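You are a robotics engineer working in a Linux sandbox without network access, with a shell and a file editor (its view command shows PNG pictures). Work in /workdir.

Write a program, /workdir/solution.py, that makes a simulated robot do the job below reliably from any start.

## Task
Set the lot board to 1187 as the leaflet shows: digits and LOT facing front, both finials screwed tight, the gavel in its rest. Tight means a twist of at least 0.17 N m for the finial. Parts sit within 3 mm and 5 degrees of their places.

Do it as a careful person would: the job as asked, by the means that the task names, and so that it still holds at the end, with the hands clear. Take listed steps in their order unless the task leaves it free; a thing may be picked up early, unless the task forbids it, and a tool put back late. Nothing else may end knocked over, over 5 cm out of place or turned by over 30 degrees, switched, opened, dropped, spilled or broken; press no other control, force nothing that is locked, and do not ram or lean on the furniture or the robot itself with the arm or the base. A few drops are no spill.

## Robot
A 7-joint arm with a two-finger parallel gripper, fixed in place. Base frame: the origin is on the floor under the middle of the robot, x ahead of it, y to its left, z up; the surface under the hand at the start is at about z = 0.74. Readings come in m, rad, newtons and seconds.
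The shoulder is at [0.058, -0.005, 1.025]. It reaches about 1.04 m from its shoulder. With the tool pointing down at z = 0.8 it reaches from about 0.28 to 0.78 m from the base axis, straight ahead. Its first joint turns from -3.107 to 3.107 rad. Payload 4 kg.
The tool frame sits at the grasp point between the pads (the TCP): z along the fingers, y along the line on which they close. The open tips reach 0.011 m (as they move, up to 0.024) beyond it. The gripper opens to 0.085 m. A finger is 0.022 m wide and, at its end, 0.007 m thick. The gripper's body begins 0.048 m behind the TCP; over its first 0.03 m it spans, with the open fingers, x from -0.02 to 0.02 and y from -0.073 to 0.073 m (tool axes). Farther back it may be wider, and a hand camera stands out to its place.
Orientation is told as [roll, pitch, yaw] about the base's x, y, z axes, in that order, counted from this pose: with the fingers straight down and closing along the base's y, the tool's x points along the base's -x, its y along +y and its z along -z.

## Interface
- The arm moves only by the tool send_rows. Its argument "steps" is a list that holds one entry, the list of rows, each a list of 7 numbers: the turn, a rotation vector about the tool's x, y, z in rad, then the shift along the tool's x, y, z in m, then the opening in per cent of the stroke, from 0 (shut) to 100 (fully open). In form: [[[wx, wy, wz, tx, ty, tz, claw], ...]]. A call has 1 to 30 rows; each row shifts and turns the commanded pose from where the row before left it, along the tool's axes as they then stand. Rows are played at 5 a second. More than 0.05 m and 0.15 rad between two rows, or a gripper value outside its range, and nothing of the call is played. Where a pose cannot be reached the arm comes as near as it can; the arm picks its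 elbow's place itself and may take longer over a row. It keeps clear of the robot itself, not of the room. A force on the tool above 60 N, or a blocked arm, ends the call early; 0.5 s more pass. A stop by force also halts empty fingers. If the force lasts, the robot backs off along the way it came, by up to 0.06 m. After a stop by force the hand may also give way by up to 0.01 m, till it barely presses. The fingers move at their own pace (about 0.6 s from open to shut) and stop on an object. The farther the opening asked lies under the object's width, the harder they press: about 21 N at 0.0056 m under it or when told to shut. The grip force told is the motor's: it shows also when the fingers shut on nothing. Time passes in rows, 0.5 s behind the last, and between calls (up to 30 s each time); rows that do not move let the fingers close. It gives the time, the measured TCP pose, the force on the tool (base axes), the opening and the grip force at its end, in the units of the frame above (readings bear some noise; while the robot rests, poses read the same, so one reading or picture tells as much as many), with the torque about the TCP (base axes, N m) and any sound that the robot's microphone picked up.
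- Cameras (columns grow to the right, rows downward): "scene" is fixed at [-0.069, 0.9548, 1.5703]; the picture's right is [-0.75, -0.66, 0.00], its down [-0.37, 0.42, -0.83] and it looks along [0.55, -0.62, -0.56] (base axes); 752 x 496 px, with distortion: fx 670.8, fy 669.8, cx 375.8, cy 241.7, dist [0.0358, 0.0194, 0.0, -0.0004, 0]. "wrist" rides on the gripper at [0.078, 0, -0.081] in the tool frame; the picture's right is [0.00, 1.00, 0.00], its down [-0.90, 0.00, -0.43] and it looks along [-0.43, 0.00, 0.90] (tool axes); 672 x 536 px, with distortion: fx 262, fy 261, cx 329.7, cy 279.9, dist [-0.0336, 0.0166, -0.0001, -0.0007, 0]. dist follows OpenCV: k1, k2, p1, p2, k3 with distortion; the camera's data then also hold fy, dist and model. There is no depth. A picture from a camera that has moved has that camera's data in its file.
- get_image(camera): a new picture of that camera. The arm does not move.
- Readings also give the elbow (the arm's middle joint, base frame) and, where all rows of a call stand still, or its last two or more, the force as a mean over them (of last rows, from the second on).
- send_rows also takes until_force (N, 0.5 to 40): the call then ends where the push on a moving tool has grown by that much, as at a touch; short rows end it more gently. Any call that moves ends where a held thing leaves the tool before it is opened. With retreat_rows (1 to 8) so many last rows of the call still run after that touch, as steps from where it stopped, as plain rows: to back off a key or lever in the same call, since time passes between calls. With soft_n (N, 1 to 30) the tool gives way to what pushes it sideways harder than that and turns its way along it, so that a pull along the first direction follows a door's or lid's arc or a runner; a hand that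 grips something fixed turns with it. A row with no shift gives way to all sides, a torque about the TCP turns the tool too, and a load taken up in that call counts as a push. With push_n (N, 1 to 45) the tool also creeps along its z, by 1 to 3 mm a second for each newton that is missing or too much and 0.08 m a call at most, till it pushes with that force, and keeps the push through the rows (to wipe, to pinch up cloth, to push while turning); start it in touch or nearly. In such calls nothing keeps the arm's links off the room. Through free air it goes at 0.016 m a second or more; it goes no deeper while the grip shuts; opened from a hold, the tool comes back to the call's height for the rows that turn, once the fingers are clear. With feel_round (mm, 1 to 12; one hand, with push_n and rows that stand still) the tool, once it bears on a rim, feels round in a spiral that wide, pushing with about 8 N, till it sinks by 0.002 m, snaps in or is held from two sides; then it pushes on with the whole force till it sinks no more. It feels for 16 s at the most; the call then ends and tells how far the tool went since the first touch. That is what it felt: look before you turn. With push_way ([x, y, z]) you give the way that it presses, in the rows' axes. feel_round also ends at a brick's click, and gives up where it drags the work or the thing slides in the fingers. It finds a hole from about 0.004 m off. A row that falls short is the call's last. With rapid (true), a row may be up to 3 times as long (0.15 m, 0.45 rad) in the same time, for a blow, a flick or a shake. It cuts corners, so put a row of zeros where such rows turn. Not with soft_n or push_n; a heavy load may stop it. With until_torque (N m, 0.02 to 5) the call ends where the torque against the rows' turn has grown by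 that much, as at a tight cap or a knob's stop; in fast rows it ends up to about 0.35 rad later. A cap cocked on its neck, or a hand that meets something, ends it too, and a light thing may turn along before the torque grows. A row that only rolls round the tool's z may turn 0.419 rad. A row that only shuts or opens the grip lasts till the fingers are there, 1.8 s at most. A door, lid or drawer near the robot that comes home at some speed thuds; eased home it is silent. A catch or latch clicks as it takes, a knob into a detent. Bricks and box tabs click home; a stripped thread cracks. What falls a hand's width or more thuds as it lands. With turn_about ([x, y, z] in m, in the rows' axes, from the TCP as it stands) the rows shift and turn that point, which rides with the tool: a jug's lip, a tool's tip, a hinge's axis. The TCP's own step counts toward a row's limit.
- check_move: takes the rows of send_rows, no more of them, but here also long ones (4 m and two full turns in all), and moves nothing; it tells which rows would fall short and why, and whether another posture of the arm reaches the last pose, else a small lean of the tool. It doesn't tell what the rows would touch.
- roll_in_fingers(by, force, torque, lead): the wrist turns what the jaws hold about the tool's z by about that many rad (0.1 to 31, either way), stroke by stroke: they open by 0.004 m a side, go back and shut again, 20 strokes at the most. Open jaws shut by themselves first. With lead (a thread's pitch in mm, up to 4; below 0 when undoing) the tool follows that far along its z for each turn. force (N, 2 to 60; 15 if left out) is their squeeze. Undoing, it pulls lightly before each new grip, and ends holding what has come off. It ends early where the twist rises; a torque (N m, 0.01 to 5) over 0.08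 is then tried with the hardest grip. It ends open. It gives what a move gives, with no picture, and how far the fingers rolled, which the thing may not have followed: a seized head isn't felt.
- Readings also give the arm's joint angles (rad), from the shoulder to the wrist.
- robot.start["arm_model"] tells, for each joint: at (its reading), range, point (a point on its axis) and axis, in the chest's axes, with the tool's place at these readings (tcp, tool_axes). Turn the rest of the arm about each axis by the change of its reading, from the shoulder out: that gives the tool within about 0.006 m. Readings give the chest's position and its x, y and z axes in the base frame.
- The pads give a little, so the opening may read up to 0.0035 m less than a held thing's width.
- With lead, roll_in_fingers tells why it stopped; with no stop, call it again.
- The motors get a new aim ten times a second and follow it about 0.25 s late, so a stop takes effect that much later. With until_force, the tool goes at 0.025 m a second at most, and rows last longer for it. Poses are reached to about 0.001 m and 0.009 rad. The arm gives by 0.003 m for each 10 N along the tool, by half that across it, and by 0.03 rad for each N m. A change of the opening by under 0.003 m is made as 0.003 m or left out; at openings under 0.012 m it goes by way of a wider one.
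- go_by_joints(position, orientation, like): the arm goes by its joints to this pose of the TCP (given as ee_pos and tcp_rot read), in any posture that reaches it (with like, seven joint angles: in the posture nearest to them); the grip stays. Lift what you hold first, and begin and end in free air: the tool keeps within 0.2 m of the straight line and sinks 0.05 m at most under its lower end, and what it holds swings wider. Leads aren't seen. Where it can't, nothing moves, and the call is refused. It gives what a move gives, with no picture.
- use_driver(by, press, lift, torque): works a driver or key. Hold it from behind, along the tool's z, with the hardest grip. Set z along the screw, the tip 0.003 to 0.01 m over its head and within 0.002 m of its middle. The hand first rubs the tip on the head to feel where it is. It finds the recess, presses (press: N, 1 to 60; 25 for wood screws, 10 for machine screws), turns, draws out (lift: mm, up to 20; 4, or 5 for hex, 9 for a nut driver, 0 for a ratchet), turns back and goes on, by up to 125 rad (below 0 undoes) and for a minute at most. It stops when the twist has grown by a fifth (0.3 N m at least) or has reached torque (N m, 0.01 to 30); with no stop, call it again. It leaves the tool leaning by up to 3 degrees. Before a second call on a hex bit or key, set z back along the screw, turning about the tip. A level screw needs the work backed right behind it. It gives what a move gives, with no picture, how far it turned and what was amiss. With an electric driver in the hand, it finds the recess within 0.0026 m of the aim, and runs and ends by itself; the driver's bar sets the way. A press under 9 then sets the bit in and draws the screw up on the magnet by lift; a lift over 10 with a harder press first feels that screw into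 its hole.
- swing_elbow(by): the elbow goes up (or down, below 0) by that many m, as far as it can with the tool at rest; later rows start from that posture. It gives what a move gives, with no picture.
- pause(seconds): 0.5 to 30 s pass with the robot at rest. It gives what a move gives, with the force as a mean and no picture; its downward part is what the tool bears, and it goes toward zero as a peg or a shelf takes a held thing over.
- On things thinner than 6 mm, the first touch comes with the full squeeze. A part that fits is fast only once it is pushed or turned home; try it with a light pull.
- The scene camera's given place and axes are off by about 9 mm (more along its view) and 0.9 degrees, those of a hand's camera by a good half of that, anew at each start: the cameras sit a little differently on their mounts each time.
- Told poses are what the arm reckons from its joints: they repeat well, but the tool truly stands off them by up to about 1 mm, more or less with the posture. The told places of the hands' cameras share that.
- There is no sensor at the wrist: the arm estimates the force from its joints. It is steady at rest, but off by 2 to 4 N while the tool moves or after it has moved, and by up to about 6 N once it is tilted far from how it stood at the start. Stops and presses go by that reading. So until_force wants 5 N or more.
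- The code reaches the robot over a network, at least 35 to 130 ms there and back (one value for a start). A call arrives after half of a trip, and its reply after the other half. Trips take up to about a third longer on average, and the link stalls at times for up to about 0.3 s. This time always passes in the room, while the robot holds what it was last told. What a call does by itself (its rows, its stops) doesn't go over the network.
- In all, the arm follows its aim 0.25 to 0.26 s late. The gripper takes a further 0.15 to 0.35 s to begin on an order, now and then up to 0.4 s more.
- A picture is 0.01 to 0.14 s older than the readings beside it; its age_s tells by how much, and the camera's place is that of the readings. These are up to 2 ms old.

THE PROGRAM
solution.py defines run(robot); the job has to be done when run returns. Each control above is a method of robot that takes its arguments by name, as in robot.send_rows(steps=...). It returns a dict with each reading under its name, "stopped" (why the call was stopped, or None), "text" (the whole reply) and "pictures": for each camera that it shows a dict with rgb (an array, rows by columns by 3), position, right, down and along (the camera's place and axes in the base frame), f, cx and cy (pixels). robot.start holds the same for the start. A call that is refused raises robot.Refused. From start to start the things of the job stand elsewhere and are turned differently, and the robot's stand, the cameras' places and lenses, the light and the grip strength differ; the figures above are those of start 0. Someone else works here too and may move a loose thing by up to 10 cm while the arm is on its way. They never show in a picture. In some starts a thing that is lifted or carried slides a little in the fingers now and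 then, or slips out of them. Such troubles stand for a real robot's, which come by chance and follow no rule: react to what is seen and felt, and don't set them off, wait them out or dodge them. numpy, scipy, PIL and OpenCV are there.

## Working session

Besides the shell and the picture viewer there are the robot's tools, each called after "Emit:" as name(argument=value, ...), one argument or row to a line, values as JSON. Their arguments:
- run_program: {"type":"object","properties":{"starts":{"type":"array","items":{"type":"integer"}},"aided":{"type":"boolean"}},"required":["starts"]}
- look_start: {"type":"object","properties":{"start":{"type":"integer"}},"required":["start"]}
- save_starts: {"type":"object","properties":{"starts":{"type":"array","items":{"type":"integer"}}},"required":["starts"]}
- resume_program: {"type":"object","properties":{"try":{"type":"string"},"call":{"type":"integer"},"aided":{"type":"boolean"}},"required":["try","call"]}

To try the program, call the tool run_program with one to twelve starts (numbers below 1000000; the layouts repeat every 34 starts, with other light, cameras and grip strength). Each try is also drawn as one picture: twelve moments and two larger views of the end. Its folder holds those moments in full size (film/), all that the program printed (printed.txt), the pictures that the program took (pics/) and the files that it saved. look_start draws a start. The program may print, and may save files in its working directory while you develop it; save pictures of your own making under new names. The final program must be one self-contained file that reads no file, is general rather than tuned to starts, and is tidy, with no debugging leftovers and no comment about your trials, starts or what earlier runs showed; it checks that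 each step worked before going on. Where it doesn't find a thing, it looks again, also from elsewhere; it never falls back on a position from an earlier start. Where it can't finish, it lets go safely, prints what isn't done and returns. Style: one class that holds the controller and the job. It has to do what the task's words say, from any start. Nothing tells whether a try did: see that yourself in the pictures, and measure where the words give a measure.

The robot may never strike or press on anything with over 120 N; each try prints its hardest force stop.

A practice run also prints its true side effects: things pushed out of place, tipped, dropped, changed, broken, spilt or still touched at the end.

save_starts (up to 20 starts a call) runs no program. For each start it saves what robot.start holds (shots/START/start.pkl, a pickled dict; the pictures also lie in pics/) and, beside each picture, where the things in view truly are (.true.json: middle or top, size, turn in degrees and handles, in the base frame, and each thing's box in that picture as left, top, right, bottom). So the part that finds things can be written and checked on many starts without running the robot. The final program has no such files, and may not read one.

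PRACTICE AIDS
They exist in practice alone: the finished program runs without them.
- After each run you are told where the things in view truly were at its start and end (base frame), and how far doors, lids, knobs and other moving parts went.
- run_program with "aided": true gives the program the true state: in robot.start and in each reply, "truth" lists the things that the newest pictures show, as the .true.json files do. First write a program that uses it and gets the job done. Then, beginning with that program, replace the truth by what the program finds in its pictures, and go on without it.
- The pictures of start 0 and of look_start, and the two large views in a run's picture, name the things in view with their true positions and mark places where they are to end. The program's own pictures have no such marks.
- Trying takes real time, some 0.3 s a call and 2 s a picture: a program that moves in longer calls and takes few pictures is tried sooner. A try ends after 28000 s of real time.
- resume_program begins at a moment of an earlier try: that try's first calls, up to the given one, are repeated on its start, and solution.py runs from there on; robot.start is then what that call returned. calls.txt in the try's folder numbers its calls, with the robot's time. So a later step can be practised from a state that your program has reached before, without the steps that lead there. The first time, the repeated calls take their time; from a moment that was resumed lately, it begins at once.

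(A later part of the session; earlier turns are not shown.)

```bash
cd /workdir && ls runs | tail -30 && cat runs/034_start13/log.txt
```

```text
030_start38
030_start39
030_start40
030_start41
030_start42
030_start43
030_start66
030_start67
031_start44
031_start45
031_start46
031_start47
031_start48
031_start49
031_start50
031_start51
031_start52
031_start53
031_start54
031_start55
032_start51
033_start51
034_start1
034_start13
034_start17
034_start22
034_start3
034_start30
034_start6
034_start9
   #1 go_by_joints  [-1.1, -1.0, -0.7] [0.15, -0.11, -0.14] 0.0853
   #23 swing_elbow out of reach, approached as far as the arm can: row 1 [-0.2, -1.2, -1.0] [0.05, 0.08, 0.0] 0.0853
calibrated 14 [-2.  -3.4 -0.6  0.3 -0.1  0.4] [580.1  49.7 740.   -0.   -0.    0.1] mat [-0.33 -0.61  0.44  0.58]
  stock #32 board None 0.0 [580.1  49.7 740.   -0.   -0.    0.1]
  stock #32 leaflet None 0.0 [797.1  86.8 740.   -0.   -0.    7.6]
  stock #32 tile 1 0.93 [652.3 304.6 783.   -0.   -0.    2. ]
  stock #32 tile 7 0.83 [528.2 403.6 783.    0.   -0.   -9.7]
  stock #32 tile 4 0.82 [506.9 281.5 783.    0.   -0.   -9.8]
  stock #32 tile 3 0.88 [649.9 366.5 783.    0.   -0.    2.2]
  stock #32 tile 1 0.85 [517.5 342.6 783.   -0.   -0.  -10. ]
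  stock #32 tile 8 0.87 [647.9 428.5 783.    0.   -0.    2.1]
  stock #32 rail None 0.41 [ 645.1 -295.7  755.    -0.     0.     2. ]
  stock #32 gavel None 0.0 [ 525.6 -153.4  757.6    3.1   -0.3  -11.2]
  stock #32 finial None 0.0 [ 736.  -176.9  751.9   53.8  -89.3  -89.3]
  stock #32 finial None 0.0 [719.2 -57.5 751.9  75.3 -58.8 -58.8]
   #33 swing_elbow out of reach, approached as far as the arm can: row 1 [-0.6, -0.7, -0.9] [-0.04, -0.07, -0.09] 0.0853
   #36 swing_elbow out of reach, approached as far as the arm can: row 1 [-0.3, -1.0, -0.9] [0.05, 0.02, -0.16] 0.0853
      fit #38 refit tile 0.59 [517.7 342.9 783.    0.   -0.   -9.9] d [ 0.2  0.4 -0.   0.  -0.   0.1] ERR [-0.3 -0.1 -0. ] yaw -100.0 tilt 0
      fit #38 refit tile 0.74 [518.1 342.9 782.5   0.    0.2 -10. ] d [ 0.3  0.  -0.5 -0.   0.2 -0.1] ERR [ 0.1 -0.1 -0.5] yaw -100.0 tilt 0
      fit #38 refit tile 0.74 [518.1 342.9 782.5  -0.    0.2 -10. ] d [ 0. -0.  0. -0. -0. -0.] ERR [ 0.1 -0.1 -0.5] yaw -100.0 tilt 0
  studied #38 tile 1 0.95 [518.1 342.9 782.5  -0.    0.2 -10. ]
  plan tile 1 of 1187 grasp [ 0.  0. 31.] [ 0.  0. -1.] gap 0.018 at [ 0.52  0.34  0.81 -1.74  0.    0.  ] to seat [ 0.62  0.13  0.83 -1.57 -0.   -0.  ]
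      fit #41 pick tile 0.84 [517.5 343.  782.5  -0.    0.2  -9.7] d [-0.6  0.1 -0.  -0.  -0.   0.3] ERR [-0.5  0.  -0.5] yaw -100.0 tilt 0
      fit #41 pick tile 0.76 [518.  342.9 782.5  -0.    0.2  -9.9] d [-0.   0.  -0.  -0.  -0.   0.1] ERR [ 0.  -0.1 -0.5] yaw -100.0 tilt 0
      move #43 True [518.1 342.9 813.7] err [ 0.2 -1.2 -0.3  1.7 -5.7  0.1] [-0.3, -1.8, 0.1] 0.0284
  picked #44 0.0099 37.7
      move #45 True [518.1 342.9 853.7] err [ 0.3 -0.9 -0.2  1.7 -3.8 -0.2] [-0.5, -1.1, -0.5] 0.0099
TESTDROP #46 tile [517.5 341.7 873.4  -0.2   0.1  -9.8]
SETBACK #49 in move the part slipped out of the fingers
  stock #70 board None 0.0 [580.   49.6 740.   -0.   -0.    0. ]
  stock #70 leaflet None 0.0 [797.1  86.8 740.   -0.   -0.    7.6]
  stock #70 tile 1 0.93 [652.3 304.6 783.   -0.   -0.    2. ]
  stock #70 tile 7 0.83 [528.2 403.6 783.    0.   -0.   -9.7]
  stock #70 tile 4 0.82 [506.9 281.5 783.    0.   -0.   -9.8]
  stock #70 tile 3 0.88 [649.9 366.5 783.    0.   -0.    2.2]
  stock #70 tile 8 0.87 [647.9 428.5 783.    0.   -0.    2.1]
  stock #70 rail None 0.41 [ 645.1 -295.7  755.    -0.     0.     2. ]
  stock #70 gavel None 0.0 [ 525.6 -153.4  757.6    3.1   -0.3  -11.2]
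  stock #70 finial None 0.0 [ 736.  -176.9  751.9   53.8  -89.3  -89.3]
  stock #70 finial None 0.0 [719.2 -57.5 751.9  75.3 -58.8 -58.8]
  stock #70 tile 1 0.73 [517.  343.1 783.    0.   -0.   -9.8]
   #73 swing_elbow out of reach, approached as far as the arm can: row 1 [0.5, -0.5, 0.0] [-0.08, 0.15, -0.09] 0.0853
      fit #76 refit tile 0.64 [516.6 343.3 783.    0.   -0.   -9.9] d [-0.4  0.1  0.   0.  -0.  -0. ] ERR [-0.4  0.3  0. ] yaw -100.0 tilt 0
      fit #76 refit tile 0.82 [517.1 343.3 782.2   0.    0.3  -9.9] d [ 0.5  0.  -0.8 -0.   0.3 -0. ] ERR [ 0.1  0.3 -0.8] yaw -100.0 tilt 0
      fit #76 refit tile 0.82 [517.2 343.3 782.2   0.    0.3  -9.9] d [ 0.  0. -0.  0. -0. -0.] ERR [ 0.2  0.3 -0.8] yaw -100.0 tilt 0
  studied #76 tile 1 0.95 [517.2 343.3 782.2   0.    0.3  -9.9]
  plan tile 1 of 1187 grasp [ 0.  0. 31.] [ 0.  0. -1.] gap 0.018 at [ 0.52  0.34  0.81 -1.74  0.    0.01] to seat [ 0.62  0.13  0.83 -1.57 -0.   -0.  ]
      fit #79 pick tile 0.88 [516.4 343.9 782.2   0.    0.3 -10.1] d [-0.8  0.5 -0.   0.   0.  -0.3] ERR [-0.6  0.9 -0.8] yaw -100.0 tilt 0
      fit #79 pick tile 0.80 [517.2 343.3 782.2   0.    0.3  -9.8] d [-0.  0. -0. -0. -0.  0.] ERR [ 0.2  0.3 -0.8] yaw -100.0 tilt 0
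      move #81 True [517.3 343.3 813.4] err [-0.4  0.2  0.4 -1.4 -0.2 -2.1] [0.2, -2.1, -1.1] 0.0284
  picked #82 0.0099 37.7
      move #83 True [517.3 343.3 853.4] err [-0.3  0.2  0.7 -1.4  1.8 -2.4] [-0.5, -1.7, -1.8] 0.0099
      grip #87 0.75 [619.4 127.1 862.5   0.1   0.1   0. ] d [-0.4  0.1  0.6 -0.1 -0.2  0.1] ERR [ 0.4  0.1 -0.5] yaw -90.0 tilt 0
      fit #87 refit_board board 0.86 [579.9  49.6 740.2  -0.   -0.   -0. ] d [-0.   0.   0.2  0.  -0.  -0. ] ERR [-0.1 -0.4  0.2] yaw -90.0 tilt 0
      move #88 True [620.3 127.6 879.2] err [-0.4 -0.3 -1.  -0.2  3.7  3.4] [0.4, -1.4, -1.1] 0.0099
      move #89 True [620.3 127.7 875. ] err [ 0.2  0.1 -0.7  1.3  6.5  2.7] [1.0, -0.9, -1.1] 0.0099
      move #90 True [620.3 127.7 831. ] err [-0.   0.1 -0.2  1.3  6.5  4.7] [0.0, -3.0, -0.3] 0.0099
      fit #93 refit_board board 0.79 [579.7  50.  739.9  -0.   -0.    0. ] d [-0.2  0.4 -0.3 -0.  -0.   0. ] ERR [-0.3  0.  -0.1] yaw -90.0 tilt 0
      fit #93 inspect tile 0.92 [619.9 128.1 798.7  -0.1   0.2  -0.2] d [ 0.2  0.1 -0.1 -0.1  0.2 -0.3] ERR [-0.1  0.1 -0.3] yaw -90.0 tilt 0
DONE #93 tile 1 of 1187 t 196.7 real 427
      fit #99 refit tile 0.81 [651.9 305.  783.   -0.   -0.    2.1] d [-0.3  0.5 -0.  -0.  -0.   0. ] ERR [-0.1  0.  -0. ] yaw -88.0 tilt 0
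      fit #99 refit tile 0.81 [652.3 305.  782.5  -0.1   0.    2. ] d [ 0.4  0.  -0.5 -0.1  0.  -0.1] ERR [ 0.3  0.  -0.5] yaw -88.0 tilt 0
  studied #99 tile 1 0.94 [651.9 305.  783.   -0.   -0.    2.1]
  plan tile 2 of 1187 grasp [ 0.  0. 31.] [ 0.  0. -1.] gap 0.018 at [ 0.65  0.31  0.81 -1.54 -0.   -0.  ] to seat [ 0.62  0.08  0.83 -1.57 -0.   -0.  ]
      fit #102 pick tile 0.87 [652.2 305.6 783.   -0.   -0.    1.3] d [ 0.2  0.6 -0.   0.   0.  -0.7] ERR [ 0.2  0.6 -0. ] yaw -88.0 tilt 0
      fit #102 pick tile 0.84 [652.  305.  783.   -0.   -0.    1.5] d [ 0.1  0.  -0.  -0.  -0.  -0.5] ERR [ 0.  0. -0.] yaw -88.0 tilt 0
      move #104 True [652.  305.  814.2] err [ 0.7  0.2  0.3 -2.   2.   0. ] [0.0, -1.0, -0.7] 0.0275
  picked #105 0.0099 37.9
      move #106 True [652.  305.  854.2] err [ 0.8 -0.1 -0.6 -2.   2.   0. ] [-0.3, 0.6, -1.2] 0.0099
      grip #110 0.80 [619.6  75.2 862.1  -0.2   0.   -0.1] d [ 0.6  0.2  0.1 -0.1  0.  -0.1] ERR [-0.4  0.2  0.1] yaw -90.0 tilt 0
      fit #110 refit_board board 0.77 [579.8  50.  740.1  -0.   -0.    0. ] d [ 0.1 -0.   0.2 -0.  -0.   0. ] ERR [-0.2 -0.   0.1] yaw -90.0 tilt 0
      move #111 True [619.6  76.6 879.2] err [ 0.3 -0.4 -1.1 -3.5  1.3  3.6] [0.0, -1.6, -0.8] 0.0099
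      move #112 True [619.6  76.3 875.6] err [ 0.1 -0.4 -0.9 -5.6  6.5 -2.8] [-1.0, 0.2, -0.5] 0.0099
      move #113 True [619.6  76.3 831.6] err [ 0.7 -0.2 -1.1 -4.6  6.5 -0.8] [-1.0, -1.2, 0.0] 0.0099
      fit #116 refit_board board 0.77 [579.9  50.  740.   -0.   -0.    0. ] d [ 0.1  0.1 -0.1 -0.  -0.  -0. ] ERR [-0.1  0.  -0. ] yaw -90.0 tilt 0
      fit #116 inspect tile 0.95 [620.   76.3 798.2  -0.3   0.1  -0.3] d [ 0.1  0.2 -0.8 -0.3  0.1 -0.4] ERR [ 0.  -0.7 -0.8] yaw -90.0 tilt 0
DONE #116 tile 2 of 1187 t 234.0 real 472
      fit #122 refit tile 0.70 [647.4 429.2 783.    0.   -0.    2.1] d [-0.5  0.7 -0.   0.   0.  -0. ] ERR [-0.6  0.2 -0. ] yaw -88.0 tilt 0
      fit #122 refit tile 0.81 [648.3 429.2 781.9   0.1  -0.3   2.3] d [ 0.9  0.  -1.1  0.1 -0.3  0.2] ERR [ 0.3  0.2 -1.1] yaw -88.0 tilt 0
      fit #122 refit tile 0.81 [648.3 429.2 781.9   0.2  -0.4   2.3] d [ 0.   0.   0.1  0.  -0.1 -0. ] ERR [ 0.3  0.2 -1.1] yaw -88.0 tilt 0
  studied #122 tile 8 0.95 [648.3 429.2 781.9   0.2  -0.4   2.3]
  plan tile 3 of 1187 grasp [ 0. -3. 32.] [ 0.    0.14 -0.99] gap 0.018 at [ 0.65  0.43  0.81 -1.53  0.14 -0.  ] to seat [ 0.62  0.02  0.83 -1.57  0.14  0.  ]
      fit #125 pick tile 0.88 [648.3 428.8 781.9   0.2  -0.4   2.1] d [-0.  -0.4  0.  -0.  -0.  -0.2] ERR [ 0.3 -0.2 -1.1] yaw -88.0 tilt 0
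      fit #125 pick tile 0.84 [648.3 429.2 781.9   0.2  -0.4   2.2] d [-0.  -0.   0.  -0.  -0.  -0.1] ERR [ 0.3  0.2 -1.1] yaw -88.0 tilt 0
      move #127 True [648.2 426.5 813.7] err [ 0.2 -0.4 -0.5 -1.   2.5  2.3] [0.1, -2.1, 1.1] 0.0275
  picked #128 0.0099 37.3
      move #129 True [648.2 426.5 853.7] err [ 0.8 -0.5  0.4 -1.   2.5  2.3] [-0.3, -1.4, -1.3] 0.0099
      grip #133 0.92 [620.4  23.7 862.6  -0.2   0.3  -0.2] d [ 0.1 -0.1  0.8 -0.1  0.2 -0. ] ERR [ 0.4 -0.3 -0.4] yaw -90.0 tilt 0
      fit #133 refit_board board 0.74 [579.7  49.7 739.9  -0.   -0.    0. ] d [-0.2 -0.3 -0.1 -0.  -0.  -0. ] ERR [-0.3 -0.3 -0.1] yaw -90.0 tilt 0
      move #134 True [618.7  21.4 879.1] err [ 0.5  0.1 -1.5 -5.9  2.9 -4.8] [0.7, -0.5, -1.2] 0.0099
      move #135 True [619.2  20.7 875.4] err [ 0.4 -0.7 -1.5  1.3  7.4 -0.7] [-0.5, -2.5, -0.9] 0.0099
      move #136 True [619.2  20.7 831.4] err [ 0.7 -0.  -1.2  0.2  4.4 -1.8] [2.1, 2.0, 0.5] 0.0099
      fit #139 refit_board board 0.75 [580.   49.7 739.7  -0.   -0.    0. ] d [ 0.3  0.  -0.2 -0.  -0.   0. ] ERR [-0.  -0.3 -0.3] yaw -90.0 tilt 0
      fit #139 inspect tile 0.94 [619.8  23.9 798.7  -0.1  -0.2  -0.1] d [-0.2  0.1 -0.  -0.1 -0.2 -0.1] ERR [-0.2 -0.1 -0.3] yaw -90.0 tilt 0
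DONE #139 tile 3 of 1187 t 272.3 real 531
      fit #144 refit tile 0.61 [527.5 403.8 783.    0.   -0.   -9.9] d [-0.7  0.   0.   0.  -0.  -0.2] ERR [-0.5 -0.2 -0. ] yaw -100.0 tilt 0
      fit #144 refit tile 0.78 [528.1 403.7 782.3   0.    0.1  -9.9] d [ 0.6  0.  -0.7 -0.   0.1  0. ] ERR [ 0.1 -0.3 -0.7] yaw -100.0 tilt 0
      fit #144 refit tile 0.78 [528.1 403.7 782.3   0.    0.1  -9.9] d [ 0. -0. -0. -0. -0.  0.] ERR [ 0.1 -0.3 -0.7] yaw -100.0 tilt 0
  studied #144 tile 7 0.94 [528.1 403.7 782.3   0.    0.1  -9.9]
  plan tile 4 of 1187 grasp [ 0.  0. 31.] [ 0.  0. -1.] gap 0.018 at [ 0.53  0.4   0.81 -1.74  0.    0.  ] to seat [ 0.62 -0.03  0.83 -1.57 -0.   -0.  ]
      fit #147 pick tile 0.89 [527.6 404.4 782.3   0.    0.1 -10.1] d [-0.6  0.6 -0.   0.   0.  -0.2] ERR [-0.4  0.4 -0.7] yaw -100.0 tilt 0
      fit #147 pick tile 0.80 [528.1 403.7 782.3   0.    0.1  -9.8] d [-0.   0.  -0.  -0.  -0.   0.1] ERR [ 0.1 -0.3 -0.7] yaw -100.0 tilt 0
      move #149 True [528.1 403.7 813.5] err [-0.   0.5  0.1  5.2  1.4 -4.5] [0.2, -1.3, -0.3] 0.0275
  picked #150 0.0099 37.6
      move #151 True [528.1 403.7 853.5] err [-0.1  0.7 -0.5  5.2  1.4 -4.5] [0.7, -1.5, -0.8] 0.0099
      grip #155 0.90 [619.3 -28.8 862.7  -0.3   0.1  -0.1] d [-0.2  0.1  0.4 -0.1 -0.2  0. ] ERR [ 0.3  0.2 -0.3] yaw -90.0 tilt 0
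      fit #155 refit_board board 0.67 [580.   50.1 739.8  -0.   -0.   -0. ] d [ 0.   0.4  0.1 -0.  -0.  -0.1] ERR [ 0.   0.1 -0.2] yaw -90.0 tilt 0
      move #156 True [620.5 -26.8 878.1] err [-0.4 -0.7 -0.5  2.7 -7.8  1.6] [-0.5, -0.7, -1.1] 0.0099
      move #157 True [620.5 -27.  874.1] err [-0.1 -0.  -0.3  2.1 -4.5 -1.8] [0.3, -0.6, -3.0] 0.0099
      move #158 True [620.5 -27.  830.1] err [-0.8 -0.5 -0.3  2.1 -8.5 -3.8] [1.1, -1.8, -1.7] 0.0099
      fit #161 refit_board board 0.72 [580.   49.9 740.   -0.   -0.    0. ] d [ 0.  -0.2  0.2 -0.   0.   0. ] ERR [ 0.  -0.1 -0. ] yaw -90.0 tilt 0
      fit #161 inspect tile 0.94 [619.9 -27.8 798.3  -0.4  -0.2   0. ] d [-0.2  0.3 -0.7 -0.4 -0.2 -0. ] ERR [-0.1 -0.8 -0.7] yaw -90.0 tilt 0
DONE #161 tile 4 of 1187 t 308.1 real 583
      fit #167 refit rail 0.90 [ 644.9 -294.6  755.     0.     0.     2. ] d [-0.1  1.  -0.   0.   0.   0. ] ERR [-0.1 -0.6 -0. ] yaw -88.0 tilt 0
      fit #167 refit rail 0.91 [ 645.1 -294.1  754.6   -0.5    1.1    1.8] d [ 0.2  0.5 -0.4 -0.5  1.1 -0.2] ERR [ 0.1 -0.1 -0.4] yaw -88.0 tilt 0
  studied #167 rail None 0.47 [ 644.9 -294.6  755.     0.     0.     2. ]
  DRAG #167 rail [ 0.64 -0.3   0.79 -1.57  0.    0.  ] [-17.5   30.31   0.  ]
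   #171 send_rows stopped in row 12: the force on the tool changed by as much as was asked; the commanded pose now lies on the row's line, as far along as the tool got [-0.1, -1.2, 1.1] [0.19, 0.01, -0.04] 0.0
      move #171 False [ 641.5 -300.3  791. ] err [ 0.5  0.9  3.  -4.2 -3.  -2. ] [-0.1, -1.2, 1.1] 0.0
      move #173 True [ 626.  -271.2  833.9] err [-1.3  1.9 -5.  -0.   5.   9. ] [-0.7, -1.3, -1.5] 0.0
SETBACK #173 in bring the header rail lay where it couldn't be gripped
  stock #195 board None 0.0 [580.5  49.5 740.   -0.   -0.    0. ]
  stock #195 leaflet None 0.0 [797.1  86.8 740.   -0.   -0.    7.6]
  stock #195 tile 4 0.82 [506.9 281.5 783.    0.   -0.   -9.8]
  stock #195 tile 3 0.88 [649.9 366.5 783.    0.   -0.    2.2]
  stock #195 gavel None 0.0 [ 525.6 -153.4  757.6    3.1   -0.3  -11.2]
  stock #195 finial None 0.0 [ 736.  -176.9  751.9   53.8  -89.3  -89.3]
  stock #195 finial None 0.0 [719.2 -57.5 751.9  75.3 -58.8 -58.8]
  stock #195 rail None 0.62 [ 630.1 -268.6  755.    -0.    -0.     2.6]
   #199 swing_elbow out of reach, approached as far as the arm can: row 1 [0.6, -0.1, -1.6] [-0.11, 0.21, -0.11] 0.0853
      fit #201 refit rail 0.91 [ 629.5 -267.6  755.    -0.    -0.     2.6] d [-0.6  1.   0.  -0.   0.   0. ] ERR [-0.5 -0.6  0. ] yaw -87.0 tilt 0
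      fit #201 refit rail 0.91 [ 629.4 -267.3  755.5   -0.1    0.2    2.6] d [-0.1  0.3  0.5 -0.1  0.2 -0.1] ERR [-0.6 -0.3  0.5] yaw -87.0 tilt 0
  studied #201 rail None 0.93 [ 629.5 -267.6  755.    -0.    -0.     2.6]
  plan header rail grasp [  0. -30.  16.] [ 0.  0. -1.] gap 0.018 at [ 0.63 -0.3   0.77 -1.52 -0.   -0.  ] to seat [ 0.62  0.02  0.87 -1.57 -0.   -0.  ]
      fit #204 pick rail 0.98 [ 629.5 -268.2  755.    -0.    -0.     2.5] d [-0.  -0.5  0.  -0.   0.  -0.1] ERR [-0.5 -1.2  0. ] yaw -87.0 tilt 0
      fit #204 pick rail 0.95 [ 629.5 -267.8  755.    -0.    -0.     2.5] d [-0.  -0.2  0.  -0.   0.  -0.1] ERR [-0.5 -0.8  0. ] yaw -87.0 tilt 0
      move #206 True [ 630.8 -297.8  770.6] err [ 0.5 -0.9 -0.4 -4.4 -3.8 -5.2] [-0.4, -1.5, -1.3] 0.0441
  picked #207 0.0261 37.8
      move #208 True [ 630.8 -297.8  810.6] err [-0.  -0.8 -0.3 -4.4 -4.7 -7.2] [-1.1, -2.1, -2.8] 0.0261
TESTDROP #210 rail [ 629.6 -262.   904.5   -0.3   -0.3    2.3]
   #211 send_rows heard: thud [0.4, -2.1, -1.5] [0.24, 0.04, -0.04] 0.0345
SETBACK #213 in move the part slipped out of the fingers
   #215 go_by_joints  [-0.6, -0.7, -0.8] [-0.01, -0.1, -0.12] 0.0
  stock #234 board None 0.0 [579.9  49.7 740.   -0.   -0.   -0. ]
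  stock #234 leaflet None 0.0 [797.1  86.8 740.   -0.   -0.    7.6]
< truncated lines 177-273 >
...1  17.5    0.  ]
      move #384 True [ 735.5 -176.6  784.2] err [ 0.9  0.1  3.   3.8  0.5 -4.1] [-1.6, -0.3, 4.0] 0.0
      move #386 True [ 708.2 -160.1  827.4] err [-2.6  1.5 -5.3 -0.   3.   7. ] [-0.1, 0.4, -1.5] 0.0
SETBACK #386 in bring the right finial lay where it couldn't be gripped
   #388 go_by_joints  [-2.1, -1.1, -1.5] [0.08, -0.31, 0.01] 0.0
  stock #409 board None 0.0 [580.   49.9 740.1  -0.   -0.    0. ]
  stock #409 leaflet None 0.0 [797.1  86.8 740.   -0.   -0.    7.6]
  stock #409 tile 4 0.82 [506.9 281.5 783.    0.   -0.   -9.8]
  stock #409 tile 3 0.88 [649.9 366.5 783.    0.   -0.    2.2]
  stock #409 gavel None 0.0 [ 525.6 -153.4  757.6    3.1   -0.3  -11.2]
  stock #409 finial None 0.0 [ 698.9 -164.9  753.1   53.5 -114.1  -83.3]
      fit #414 refit finial 0.80 [ 699.  -164.6  753.1   53.4 -114.1  -83.3] d [-0.3  0.   0.1 -0.  -0.1  0. ] ERR [ 0.5 -0.1  0.3] yaw -151.0 tilt 108
      fit #414 refit finial 0.82 [ 698.6 -164.7  754.    52.4 -115.8  -82.1] d [ 0.4  0.9 -0.   1.3 -0.5  1. ] ERR [ 0.1 -0.2  1. ] yaw -151.0 tilt 108
  studied #414 finial None 0.0 [ 699.  -164.6  753.1   53.4 -114.1  -83.3]
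  plan right finial grasp [  0. -16.  -5.] [0.   0.98 0.21] gap 0.018 at [ 0.7  -0.16  0.77 -3.84 -0.06 -0.08] to rest [ 0.38 -0.01  0.77 -1.57 -0.21  0.  ]
      fit #417 pick finial 0.91 [ 698.7 -164.5  753.1 -100.   -46.4   33.9] d [-0.1 -0.1  0.3 -0.   0.3  0.1] ERR [0.2 0.  0.3] yaw -151.0 tilt 108
      fit #417 pick finial 0.83 [ 699.  -164.6  753.1  -99.9  -46.6   34. ] d [-0.  -0.   0.1  0.   0.1  0. ] ERR [ 0.4 -0.1  0.3] yaw -151.0 tilt 108
      move #419 True [ 698.9 -164.6  769.6] err [-0.3  0.3 -0.4  0.2 -1.7  1.1] [0.1, -1.0, -0.1] 0.0415
  picked #420 0.0235 37.7
      move #421 True [ 698.9 -164.6  809.6] err [-0.5 -0.2  0.2  0.2 -2.3  0.3] [-0.6, -1.1, -1.9] 0.0235
      grip #425 0.92 [ 378.8  -10.3  787.1   -0.4  126.9 -127.5] d [ 0.1 -0.8  0.3  0.   0.   0. ] ERR [-0.2 -0.3  1.1] yaw 0.0 tilt 90
      move #426 True [380.1  -5.4 778.7] err [-1.5 -0.5 -0.9  4.5 -3.8  1.7] [-0.2, -2.3, -0.3] 0.0235
      move #427 True [380.1  -5.4 766.2] err [-0.6 -0.7  0.8  3.7 -5.8 -0.1] [-1.4, -0.9, 3.9] 0.0235
      fit #434 refit finial 0.84 [379.8 -11.3 751.9  90.    0.4   0.4] d [   0.2   -0.     1.3    0.7    0.  -180. ] ERR [-0.1 -0.3 -0.1] yaw 0.0 tilt 90
      fit #434 refit finial 0.84 [379.9 -11.3 752.   89.7  -0.9   1.5] d [ 0.1  0.1 -0.  -0.3 -0.1  1.5] ERR [-0.  -0.3  0.1] yaw 0.0 tilt 90
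  studied #434 finial None 0.0 [379.8 -11.3 751.9  90.    0.4   0.4]
  plan right finial grasp [  0. -16.  16.] [ 0.    0.82 -0.57] gap 0.018 at [ 0.38 -0.03  0.77 -4.7   0.61  0.01] to rest [ 0.38 -0.23  0.77 -1.57  0.76 -0.  ]
      fit #439 pick finial 0.76 [ 379.6  -11.2  751.9   -0.6  127.  -127. ] d [ 0.2  0.  -0.1  0.  -0.  -0. ] ERR [-0.3 -0.2 -0.1] yaw 0.0 tilt 90
      fit #439 pick finial 0.83 [ 379.8  -11.3  751.9   -0.5  127.1 -127.1] d [ 0.1 -0.  -0.   0.   0.1 -0. ] ERR [-0.2 -0.3 -0.1] yaw 0.0 tilt 90
      move #441 True [379.9 -26.9 767.9] err [ 0.1 -0.2  0.1 -1.4  0.1  0.9] [0.4, 0.2, -2.7] 0.0415
  picked #442 0.0241 38.3
      move #443 True [379.9 -26.9 807.9] err [ 0.2 -0.6 -0.4 -1.4 -1.9  0.9] [1.2, -1.1, -1.4] 0.0241
      grip #447 0.94 [ 379.2 -220.8  783.6  -11.8    0.    -0.1] d [-0.2 -0.4 -0.4  0.1  0.   0. ] ERR [ 0.2 -0.9  0.4] yaw -132.0 tilt 12
      move #448 True [ 380.1 -232.3  780.4] err [-0.3 -0.  -0.2 -2.6 -2.8 -0.5] [2.8, -1.5, -2.0] 0.0241
      move #449 True [ 380.1 -232.3  767.9] err [-0.1 -0.4  0.7 -3.4 -2.8 -2.7] [1.3, -1.1, -2.1] 0.0241
   #452 swing_elbow out of reach, approached as far as the arm can: row 1 [0.9, -2.0, -1.1] [0.27, 0.12, -0.08] 0.036
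      fit #457 refit finial 0.87 [ 379.8 -221.4  747.     0.     0.     5.5] d [-0.2 -0.9 -2.5 11.5 -0.6  5.5] ERR [-0.2 -0.4  0. ] yaw -132.0 tilt 0
      fit #457 refit finial 0.87 [ 379.7 -221.4  747.5    0.     0.4    6.7] d [-0.1  0.   0.5  0.   0.4  1.1] ERR [-0.2 -0.4  0.5] yaw -132.0 tilt 0
  studied #457 finial None 0.0 [ 379.8 -221.4  747.     0.     0.     5.5]
  plan right finial grasp [ 0.  0. 19.] [ 0.  0. -1.] gap 0.018 at [ 0.38 -0.22  0.77 -1.47  0.    0.  ] to seat [ 0.62 -0.07  0.9  -1.57 -0.   -0.  ]
      fit #461 pick finial 0.84 [ 379.8 -221.6  747.     0.     0.     5.6] d [-0.  -0.2  0.   0.  -0.   0. ] ERR [-0.2 -0.6  0. ] yaw -132.0 tilt 0
      fit #461 pick finial 0.84 [ 379.8 -221.5  747.     0.     0.     5.8] d [-0.  -0.1  0.   0.  -0.   0.2] ERR [-0.2 -0.5  0. ] yaw -132.0 tilt 0
      move #463 True [ 379.8 -221.5  766.3] err [-0.1 -0.4  0.  -6.9 -3.3  2.7] [-1.7, -0.6, -0.5] 0.042
  picked #464 0.0235 38.4
      move #465 True [ 379.8 -221.5  806.3] err [-0.1 -0.3  0.  -0.9 -6.3  2.4] [-0.1, -0.2, 0.1] 0.0235
      grip #468 0.85 [619.6 -71.9 906.7   0.1  -0.1  -0.1] d [-0.2  0.2  0.   0.   0.  -0. ] ERR [-0.4  0.  -0.3] yaw -138.0 tilt 0
      fit #468 refit_board board 0.88 [579.9  50.2 739.8  -0.   -0.   -0. ] d [-0.1  0.3 -0.3 -0.   0.  -0. ] ERR [-0.1  0.2 -0.2] yaw -90.0 tilt 0
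      move #469 True [620.1 -72.  910.7] err [-0.5 -0.7 -0.8 -4.7  0.2  1.3] [0.4, -0.4, -2.1] 0.0235
      move #470 True [620.5 -71.6 907. ] err [-0.4  0.2  0.1  2.  -2.5 -6.6] [-0.7, -0.1, -1.6] 0.0235
      move #471 True [620.5 -71.6 898. ] err [ 0.1 -0.5  3.1  2.  -1.5 -8.6] [-1.6, -0.2, 4.1] 0.0235
   #472 send_rows the tool went since the first touch: [-0.0003, -0.0002, -0.0039] | stopped in row 3: it sank and bears again, or is held from two sides; the commanded pose is now the measured one [-2.2, 0.3, 0.6] [-0.11, -0.22, -0.11] 0.0232
      fit #475 refit_board board 0.91 [580.2  50.1 740.1  -0.   -0.   -0. ] d [ 0.3 -0.1  0.3  0.   0.  -0. ] ERR [0.2 0.1 0.1] yaw -90.0 tilt 0
      fit #475 inspect finial 0.81 [620.2 -71.9 878.2   0.    0.   -0. ] d [-0.   0.1  0.1  0.   0.   0. ] ERR [0.2 0.1 0.2] yaw -140.0 tilt 0
DONE #475 right finial t 863.1 real 1272
      fit #479 refit gavel 0.70 [ 524.7 -155.3  757.6    3.1   -0.3  -11.7] d [-0.5 -2.   0.1 -0.  -0.  -0.6] ERR [ 0.3  0.2 -0.4] yaw -102.0 tilt 2
      fit #479 refit gavel 0.71 [ 524.6 -155.4  757.     2.3   -0.8  -11.7] d [-0.  -0.2 -0.5 -0.8 -0.5  0. ] ERR [0.3 0.  0.3] yaw -102.0 tilt 2
  studied #479 gavel None 0.0 [ 524.7 -155.3  757.6    3.1   -0.3  -11.7]
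  DRAG #479 gavel [ 0.52 -0.16  0.8  -1.57  0.    0.  ] [-17.5   30.31   0.  ]
      move #483 True [ 524.8 -155.1  794.8] err [-0.1  0.2  2.9  5.8 -5.   4. ] [-2.2, 1.2, 2.5] 0.0
      move #485 True [ 509.2 -125.2  837.3] err [-1.8  0.6 -3.8  1.   3.   7. ] [-0.8, -0.9, -1.1] 0.0
SETBACK #485 in bring the gavel lay where it couldn't be gripped
  stock #507 board None 0.0 [580.2  50.  740.1  -0.   -0.   -0. ]
  stock #507 leaflet None 0.0 [797.1  86.8 740.   -0.   -0.    7.6]
  stock #507 tile 4 0.82 [506.9 281.5 783.    0.   -0.   -9.8]
  stock #507 tile 3 0.88 [649.9 366.5 783.    0.   -0.    2.2]
  stock #507 gavel None 0.0 [ 508.3 -133.8  757.6    3.1   -0.3  -11.4]
      fit #512 refit gavel 0.73 [ 508.2 -133.9  757.6    3.1   -0.3  -11.6] d [-0.1 -0.1  0.  -0.  -0.  -0.2] ERR [ 0.1 -0.4 -0.4] yaw -101.0 tilt 2
      fit #512 refit gavel 0.73 [ 508.2 -133.9  757.5    2.5   -0.4  -11.4] d [-0.  -0.  -0.1 -0.7 -0.2  0.2] ERR [ 0.3 -0.5  0.5] yaw -101.0 tilt 2
  studied #512 gavel None 0.0 [ 508.2 -133.9  757.6    3.1   -0.3  -11.6]
  plan gavel grasp [ -5. -48.  16.] [ 0.28  0.   -0.96] gap 0.018 at [ 0.49 -0.18  0.77 -1.78 -0.   -0.28] to seat [ 0.55  0.09  0.8  -1.57 -0.   -0.28]
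      fit #516 pick gavel 0.72 [ 508.1 -133.6  757.6    3.1   -0.3  -11.2] d [-0.2  0.3 -0.  -0.   0.   0.4] ERR [ 0.5 -0.3 -0.4] yaw -101.0 tilt 2
      fit #516 pick gavel 0.72 [ 508.2 -133.8  757.6    3.1   -0.3  -11.3] d [-0.1  0.1 -0.  -0.   0.   0.3] ERR [ 0.4 -0.4 -0.4] yaw -101.0 tilt 2
      move #518 True [ 494.  -180.8  771.1] err [ 0.7  0.8 -0.9 -6.7 -2.3 -6.8] [-0.9, -2.4, -3.0] 0.0287
  picked #519 0.0113 37.8
      move #520 True [ 494.  -180.8  811.1] err [-0.   0.5  0.   2.3  0.3 -6.8] [0.2, -1.9, -2.3] 0.0113
TESTDROP #522 gavel [531.7  10.3 847.8   1.5  -0.6  -5.4]
SETBACK #525 in move the part slipped out of the fingers
  stock #545 board None 0.0 [580.4  49.9 740.1  -0.   -0.    0. ]
  stock #545 leaflet None 0.0 [797.1  86.8 740.   -0.   -0.    7.6]
  stock #545 tile 4 0.82 [506.9 281.5 783.    0.   -0.   -9.8]
  stock #545 tile 3 0.88 [649.9 366.5 783.    0.   -0.    2.2]
  stock #545 gavel None 0.0 [533.4   4.9 780.6   6.1  -0.6  -5.3]
      fit #551 refit gavel 0.88 [533.6   5.6 780.6   6.1  -0.6  -5.6] d [ 0.1  0.7 -0.1 -0.  -0.  -0.3] ERR [-0.2  0.1 -0.1] yaw -96.0 tilt 6
      fit #551 refit gavel 0.89 [533.3   5.7 781.2   6.1  -0.6  -5.4] d [-0.2  0.1  0.5  0.   0.   0.2] ERR [-0.2  0.1  0.4] yaw -96.0 tilt 6
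  studied #551 gavel None 0.0 [533.6   5.6 780.6   6.1  -0.6  -5.6]
  plan gavel grasp [  0. -48.  20.] [ 0.  0. -1.] gap 0.01 at [ 0.53 -0.04  0.8  -1.67  0.11 -0.02] to rest [ 0.4  -0.05  0.78 -1.05  0.05  0.03]
      fit #555 pick gavel 0.30 [531.3   9.8 780.6   6.1  -0.6  -6.6] d [-2.6  3.9 -0.4 -0.  -0.1 -1. ] ERR [14.  -1.6 -0.1] yaw -99.0 tilt 6
SETBACK #555 in pick the gavel has moved
   #557 go_by_joints  [-1.4, -1.0, -0.4] [0.07, -0.14, -0.14] 0.0209
  stock #576 board None 0.0 [569.6  52.7 740.1  -0.   -0.   -3.3]
  stock #576 leaflet None 0.0 [797.1  86.8 740.   -0.   -0.    7.6]
  stock #576 tile 4 0.82 [506.9 281.5 783.    0.   -0.   -9.8]
  stock #576 tile 3 0.88 [649.9 366.5 783.    0.   -0.    2.2]
  stock #576 gavel None 0.0 [520.2  10.8 780.6   6.1  -0.7  -8.4]
      fit #582 refit gavel 0.88 [520.9  11.  780.6   6.1  -0.8  -8.9] d [ 0.7  0.3 -0.  -0.  -0.  -0.5] ERR [ 0.   0.1 -0.1] yaw -99.0 tilt 6
      fit #582 refit gavel 0.89 [520.5  11.  781.5   6.   -1.5  -8.6] d [-0.4  0.1  0.9 -0.1 -0.7  0.3] ERR [0.1 0.  0.9] yaw -99.0 tilt 6
  studied #582 gavel None 0.0 [520.9  11.  780.6   6.1  -0.8  -8.9]
  plan gavel grasp [  0. -75.  20.] [ 0.  0. -1.] gap 0.01 at [ 0.51 -0.06  0.79 -1.73  0.11 -0.02] to rest [ 0.42 -0.05  0.77 -1.05  0.05  0.03]
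      fit #586 pick gavel 0.87 [520.3  10.9 780.6   6.1  -0.8  -8.7] d [-0.6 -0.2  0.   0.   0.   0.2] ERR [-0.3 -0.  -0.1] yaw -99.0 tilt 6
      fit #586 pick gavel 0.86 [520.5  11.  780.6   6.1  -0.8  -8.7] d [-0.4 -0.1  0.   0.   0.   0.1] ERR [-0.2  0.  -0.1] yaw -99.0 tilt 6
      move #588 True [508.7 -64.8 792.6] err [ 0.1  0.6 -0.8  2.5  1.1  3.1] [-1.5, -0.8, 0.1] 0.0215
  picked #589 0.0119 37.7
      move #590 True [508.7 -64.8 832.6] err [ 0.3  0.5 -0.7  2.5  0.1  3.3] [-2.0, -1.1, -2.4] 0.0119
      grip #594 0.80 [379.6  19.6 793.6   3.3   0.9  29.9] d [-0.1  0.2  0.5 -0.   0.   0. ] ERR [ 0.7 -0.7  0.2] yaw -60.0 tilt 3
      move #595 True [417.9 -45.4 784.4] err [-0.1  0.1 -0.5 -0.7  3.3  0.7] [0.6, -1.2, -1.0] 0.0119
      move #596 True [417.9 -45.4 771.9] err [-0.2  0.2  1.1  0.3  2.4  0.3] [-1.6, -0.6, 3.4] 0.0119
   #599 swing_elbow out of reach, approached as far as the arm can: row 1 [-0.9, -0.1, -0.3] [-0.19, -0.11, -0.15] 0.0244
      fit #603 refit gavel 0.69 [379.3  20.1 757.6   3.1   0.8  30.1] d [-0.6  0.5 -0.  -0.   0.   0.1] ERR [-0.4 -0.1 -0.4] yaw -60.0 tilt 2
      fit #603 refit gavel 0.70 [379.3  20.1 757.4   2.3   0.8  29.9] d [ 0.  -0.  -0.2 -0.8  0.2 -0.2] ERR [-0.6 -0.2  0.7] yaw -60.0 tilt 2
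  studied #603 gavel None 0.0 [379.3  20.1 757.6   3.1   0.8  30.1]
  plan gavel grasp [ -3. -48.  15.] [ 0.17  0.   -0.98] gap 0.018 at [ 0.4  -0.02  0.77 -1.05  0.13 -0.12] to rest [ 0.38  0.07  0.77 -4.72 -0.05  0.17]
      fit #607 pick gavel 0.70 [379.1  20.2 757.6   3.1   0.8  30. ] d [-0.1  0.2 -0.  -0.  -0.  -0. ] ERR [-0.7  0.  -0.4] yaw -60.0 tilt 2
      fit #607 pick gavel 0.69 [379.2  20.2 757.6   3.1   0.8  30. ] d [-0.   0.1 -0.  -0.  -0.  -0.1] ERR [-0.6 -0.1 -0.4] yaw -60.0 tilt 2
      move #609 True [401.3 -23.4 769.9] err [-0.6 -0.4 -0.4  8.2  4.4  7.2] [0.3, -1.2, -2.0] 0.0296
  picked #610 0.0113 37.4
      move #611 True [401.3 -23.4 809.9] err [-0.  -0.7  0.2  6.3  2.5  5.9] [-0.7, -2.4, -2.8] 0.0113
      grip #616 0.85 [ 379.5   19.1  792.1    0.1   -4.5 -179.6] d [-0.9  0.  -0.3 -0.   0.2  0.1] ERR [ 0.1 -0.5 -1.5] yaw 90.0 tilt 2
      move #617 True [382.5  68.9 781.9] err [-0.6  0.1 -0.6  6.5  6.  -0. ] [-1.6, 1.6, -1.5] 0.0113
      move #618 True [382.5  68.9 769.4] err [-0.4  0.2  0.5  3.7 -2.5  0.1] [0.5, -0.5, 0.5] 0.0113
   #621 swing_elbow out of reach, approached as far as the arm can: row 1 [-1.3, -0.1, -0.4] [-0.16, -0.09, -0.07] 0.0229
   #625 swing_elbow out of reach, approached as far as the arm can: row 1 [-0.8, 0.1, -0.3] [-0.12, -0.1, 0.01] 0.0229
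      fit #627 refit gavel 0.77 [ 379.8   19.1  757.6    0.    -4.9 -179.8] d [ 0.2  0.9 -0.1  0.   0.   0.1] ERR [ 0.6 -0.6 -0.4] yaw 90.0 tilt 2
      fit #627 refit gavel 0.78 [ 379.8   19.   757.2    0.7   -5.  -179.6] d [-0.   0.  -0.4  0.   0.5  0.1] ERR [ 0.4 -0.6 -0.9] yaw 90.0 tilt 2
  studied #627 gavel None 0.0 [ 379.8   19.1  757.6    0.    -4.9 -179.8]
  plan gavel grasp [ -4. -38.  15.] [ 0.28  0.   -0.96] gap 0.018 at [ 0.38  0.06  0.77 -1.58 -0.05  0.28] to seat [ 0.54  0.1   0.8  -4.77 -0.02 -0.28]
   #629 swing_elbow out of reach, approached as far as the arm can: row 1 [0.3, -0.3, -1.5] [-0.01, 0.02, -0.06] 0.0287
      fit #632 pick gavel 0.69 [ 379.6   18.9  757.6    0.    -4.9 -179.6] d [ 0.2  0.1 -0.  -0.   0.   0.2] ERR [-0.  -0.7 -0.4] yaw 90.0 tilt 2
      fit #632 pick gavel 0.75 [ 379.8   19.   757.6    0.    -4.9 -179.5] d [ 0.   0.  -0.  -0.   0.   0.3] ERR [ 0.1 -0.6 -0.4] yaw 90.0 tilt 2
      move #634 True [383.8  57.9 770.7] err [-1.1 -0.1 -1.1  5.9 -2.7  4.4] [0.1, 0.7, -0.2] 0.0287
  picked #635 0.0136 37.6
      move #636 True [383.8  57.9 810.7] err [-0.   0.2 -0.8  5.9 -2.7  3.4] [0.3, -0.2, -2.2] 0.0136
      grip #641 0.81 [545.1 138.9 818.7  -0.2   0.2  -3.4] d [ 0.3 -0.   0.2 -0.2 -0.   0.3] ERR [-0.3  0.6 -0. ] yaw -94.0 tilt 1
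      fit #641 refit_board board 0.73 [569.5  53.5 740.5  -0.   -0.   -3.2] d [-0.1  0.7  0.3 -0.  -0.   0.1] ERR [-0.5  0.5  0.5] yaw -93.0 tilt 0
      move #642 True [540.9 102.3 817.7] err [-0.7  0.6 -0.9 -3.2 -1.8  3.7] [0.8, -0.5, -2.7] 0.0136
      move #643 True [540.8 101.6 813.7] err [-0.6  1.  -0.7  2.2  4.6  3.7] [-1.6, -1.1, -1.4] 0.0136
      move #644 True [540.8 101.6 796.7] err [-1.2  0.9 -0.9  2.2  4.6  3.7] [-0.6, -2.2, -2.5] 0.0136
      fit #647 refit_board board 0.78 [569.4  53.6 740.4  -0.   -0.   -3.4] d [-0.1  0.1 -0.  -0.  -0.  -0.1] ERR [-0.6  0.6  0.4] yaw -93.0 tilt 0
   #648 swing_elbow out of reach, approached as far as the arm can: row 1 [-0.4, -3.1, -0.9] [0.29, -0.14, -0.03] 0.0232
   #651 swing_elbow out of reach, approached as far as the arm can: row 1 [0.9, -0.7, -1.6] [-0.02, 0.15, -0.04] 0.0232
      fit #653 inspect gavel 0.96 [545.6 138.9 781.7  -0.1  -0.   -3.2] d [-0.6 -1.2 -0.1 -0.1 -0.   0.1] ERR [-0.5 -0.4  0.8] yaw -93.0 tilt 0
DONE #653 gavel t 1147.5 real 1556
   #655 go_by_joints  [-1.4, -1.5, -1.0] [0.19, -0.27, -0.06] 0.0232
```

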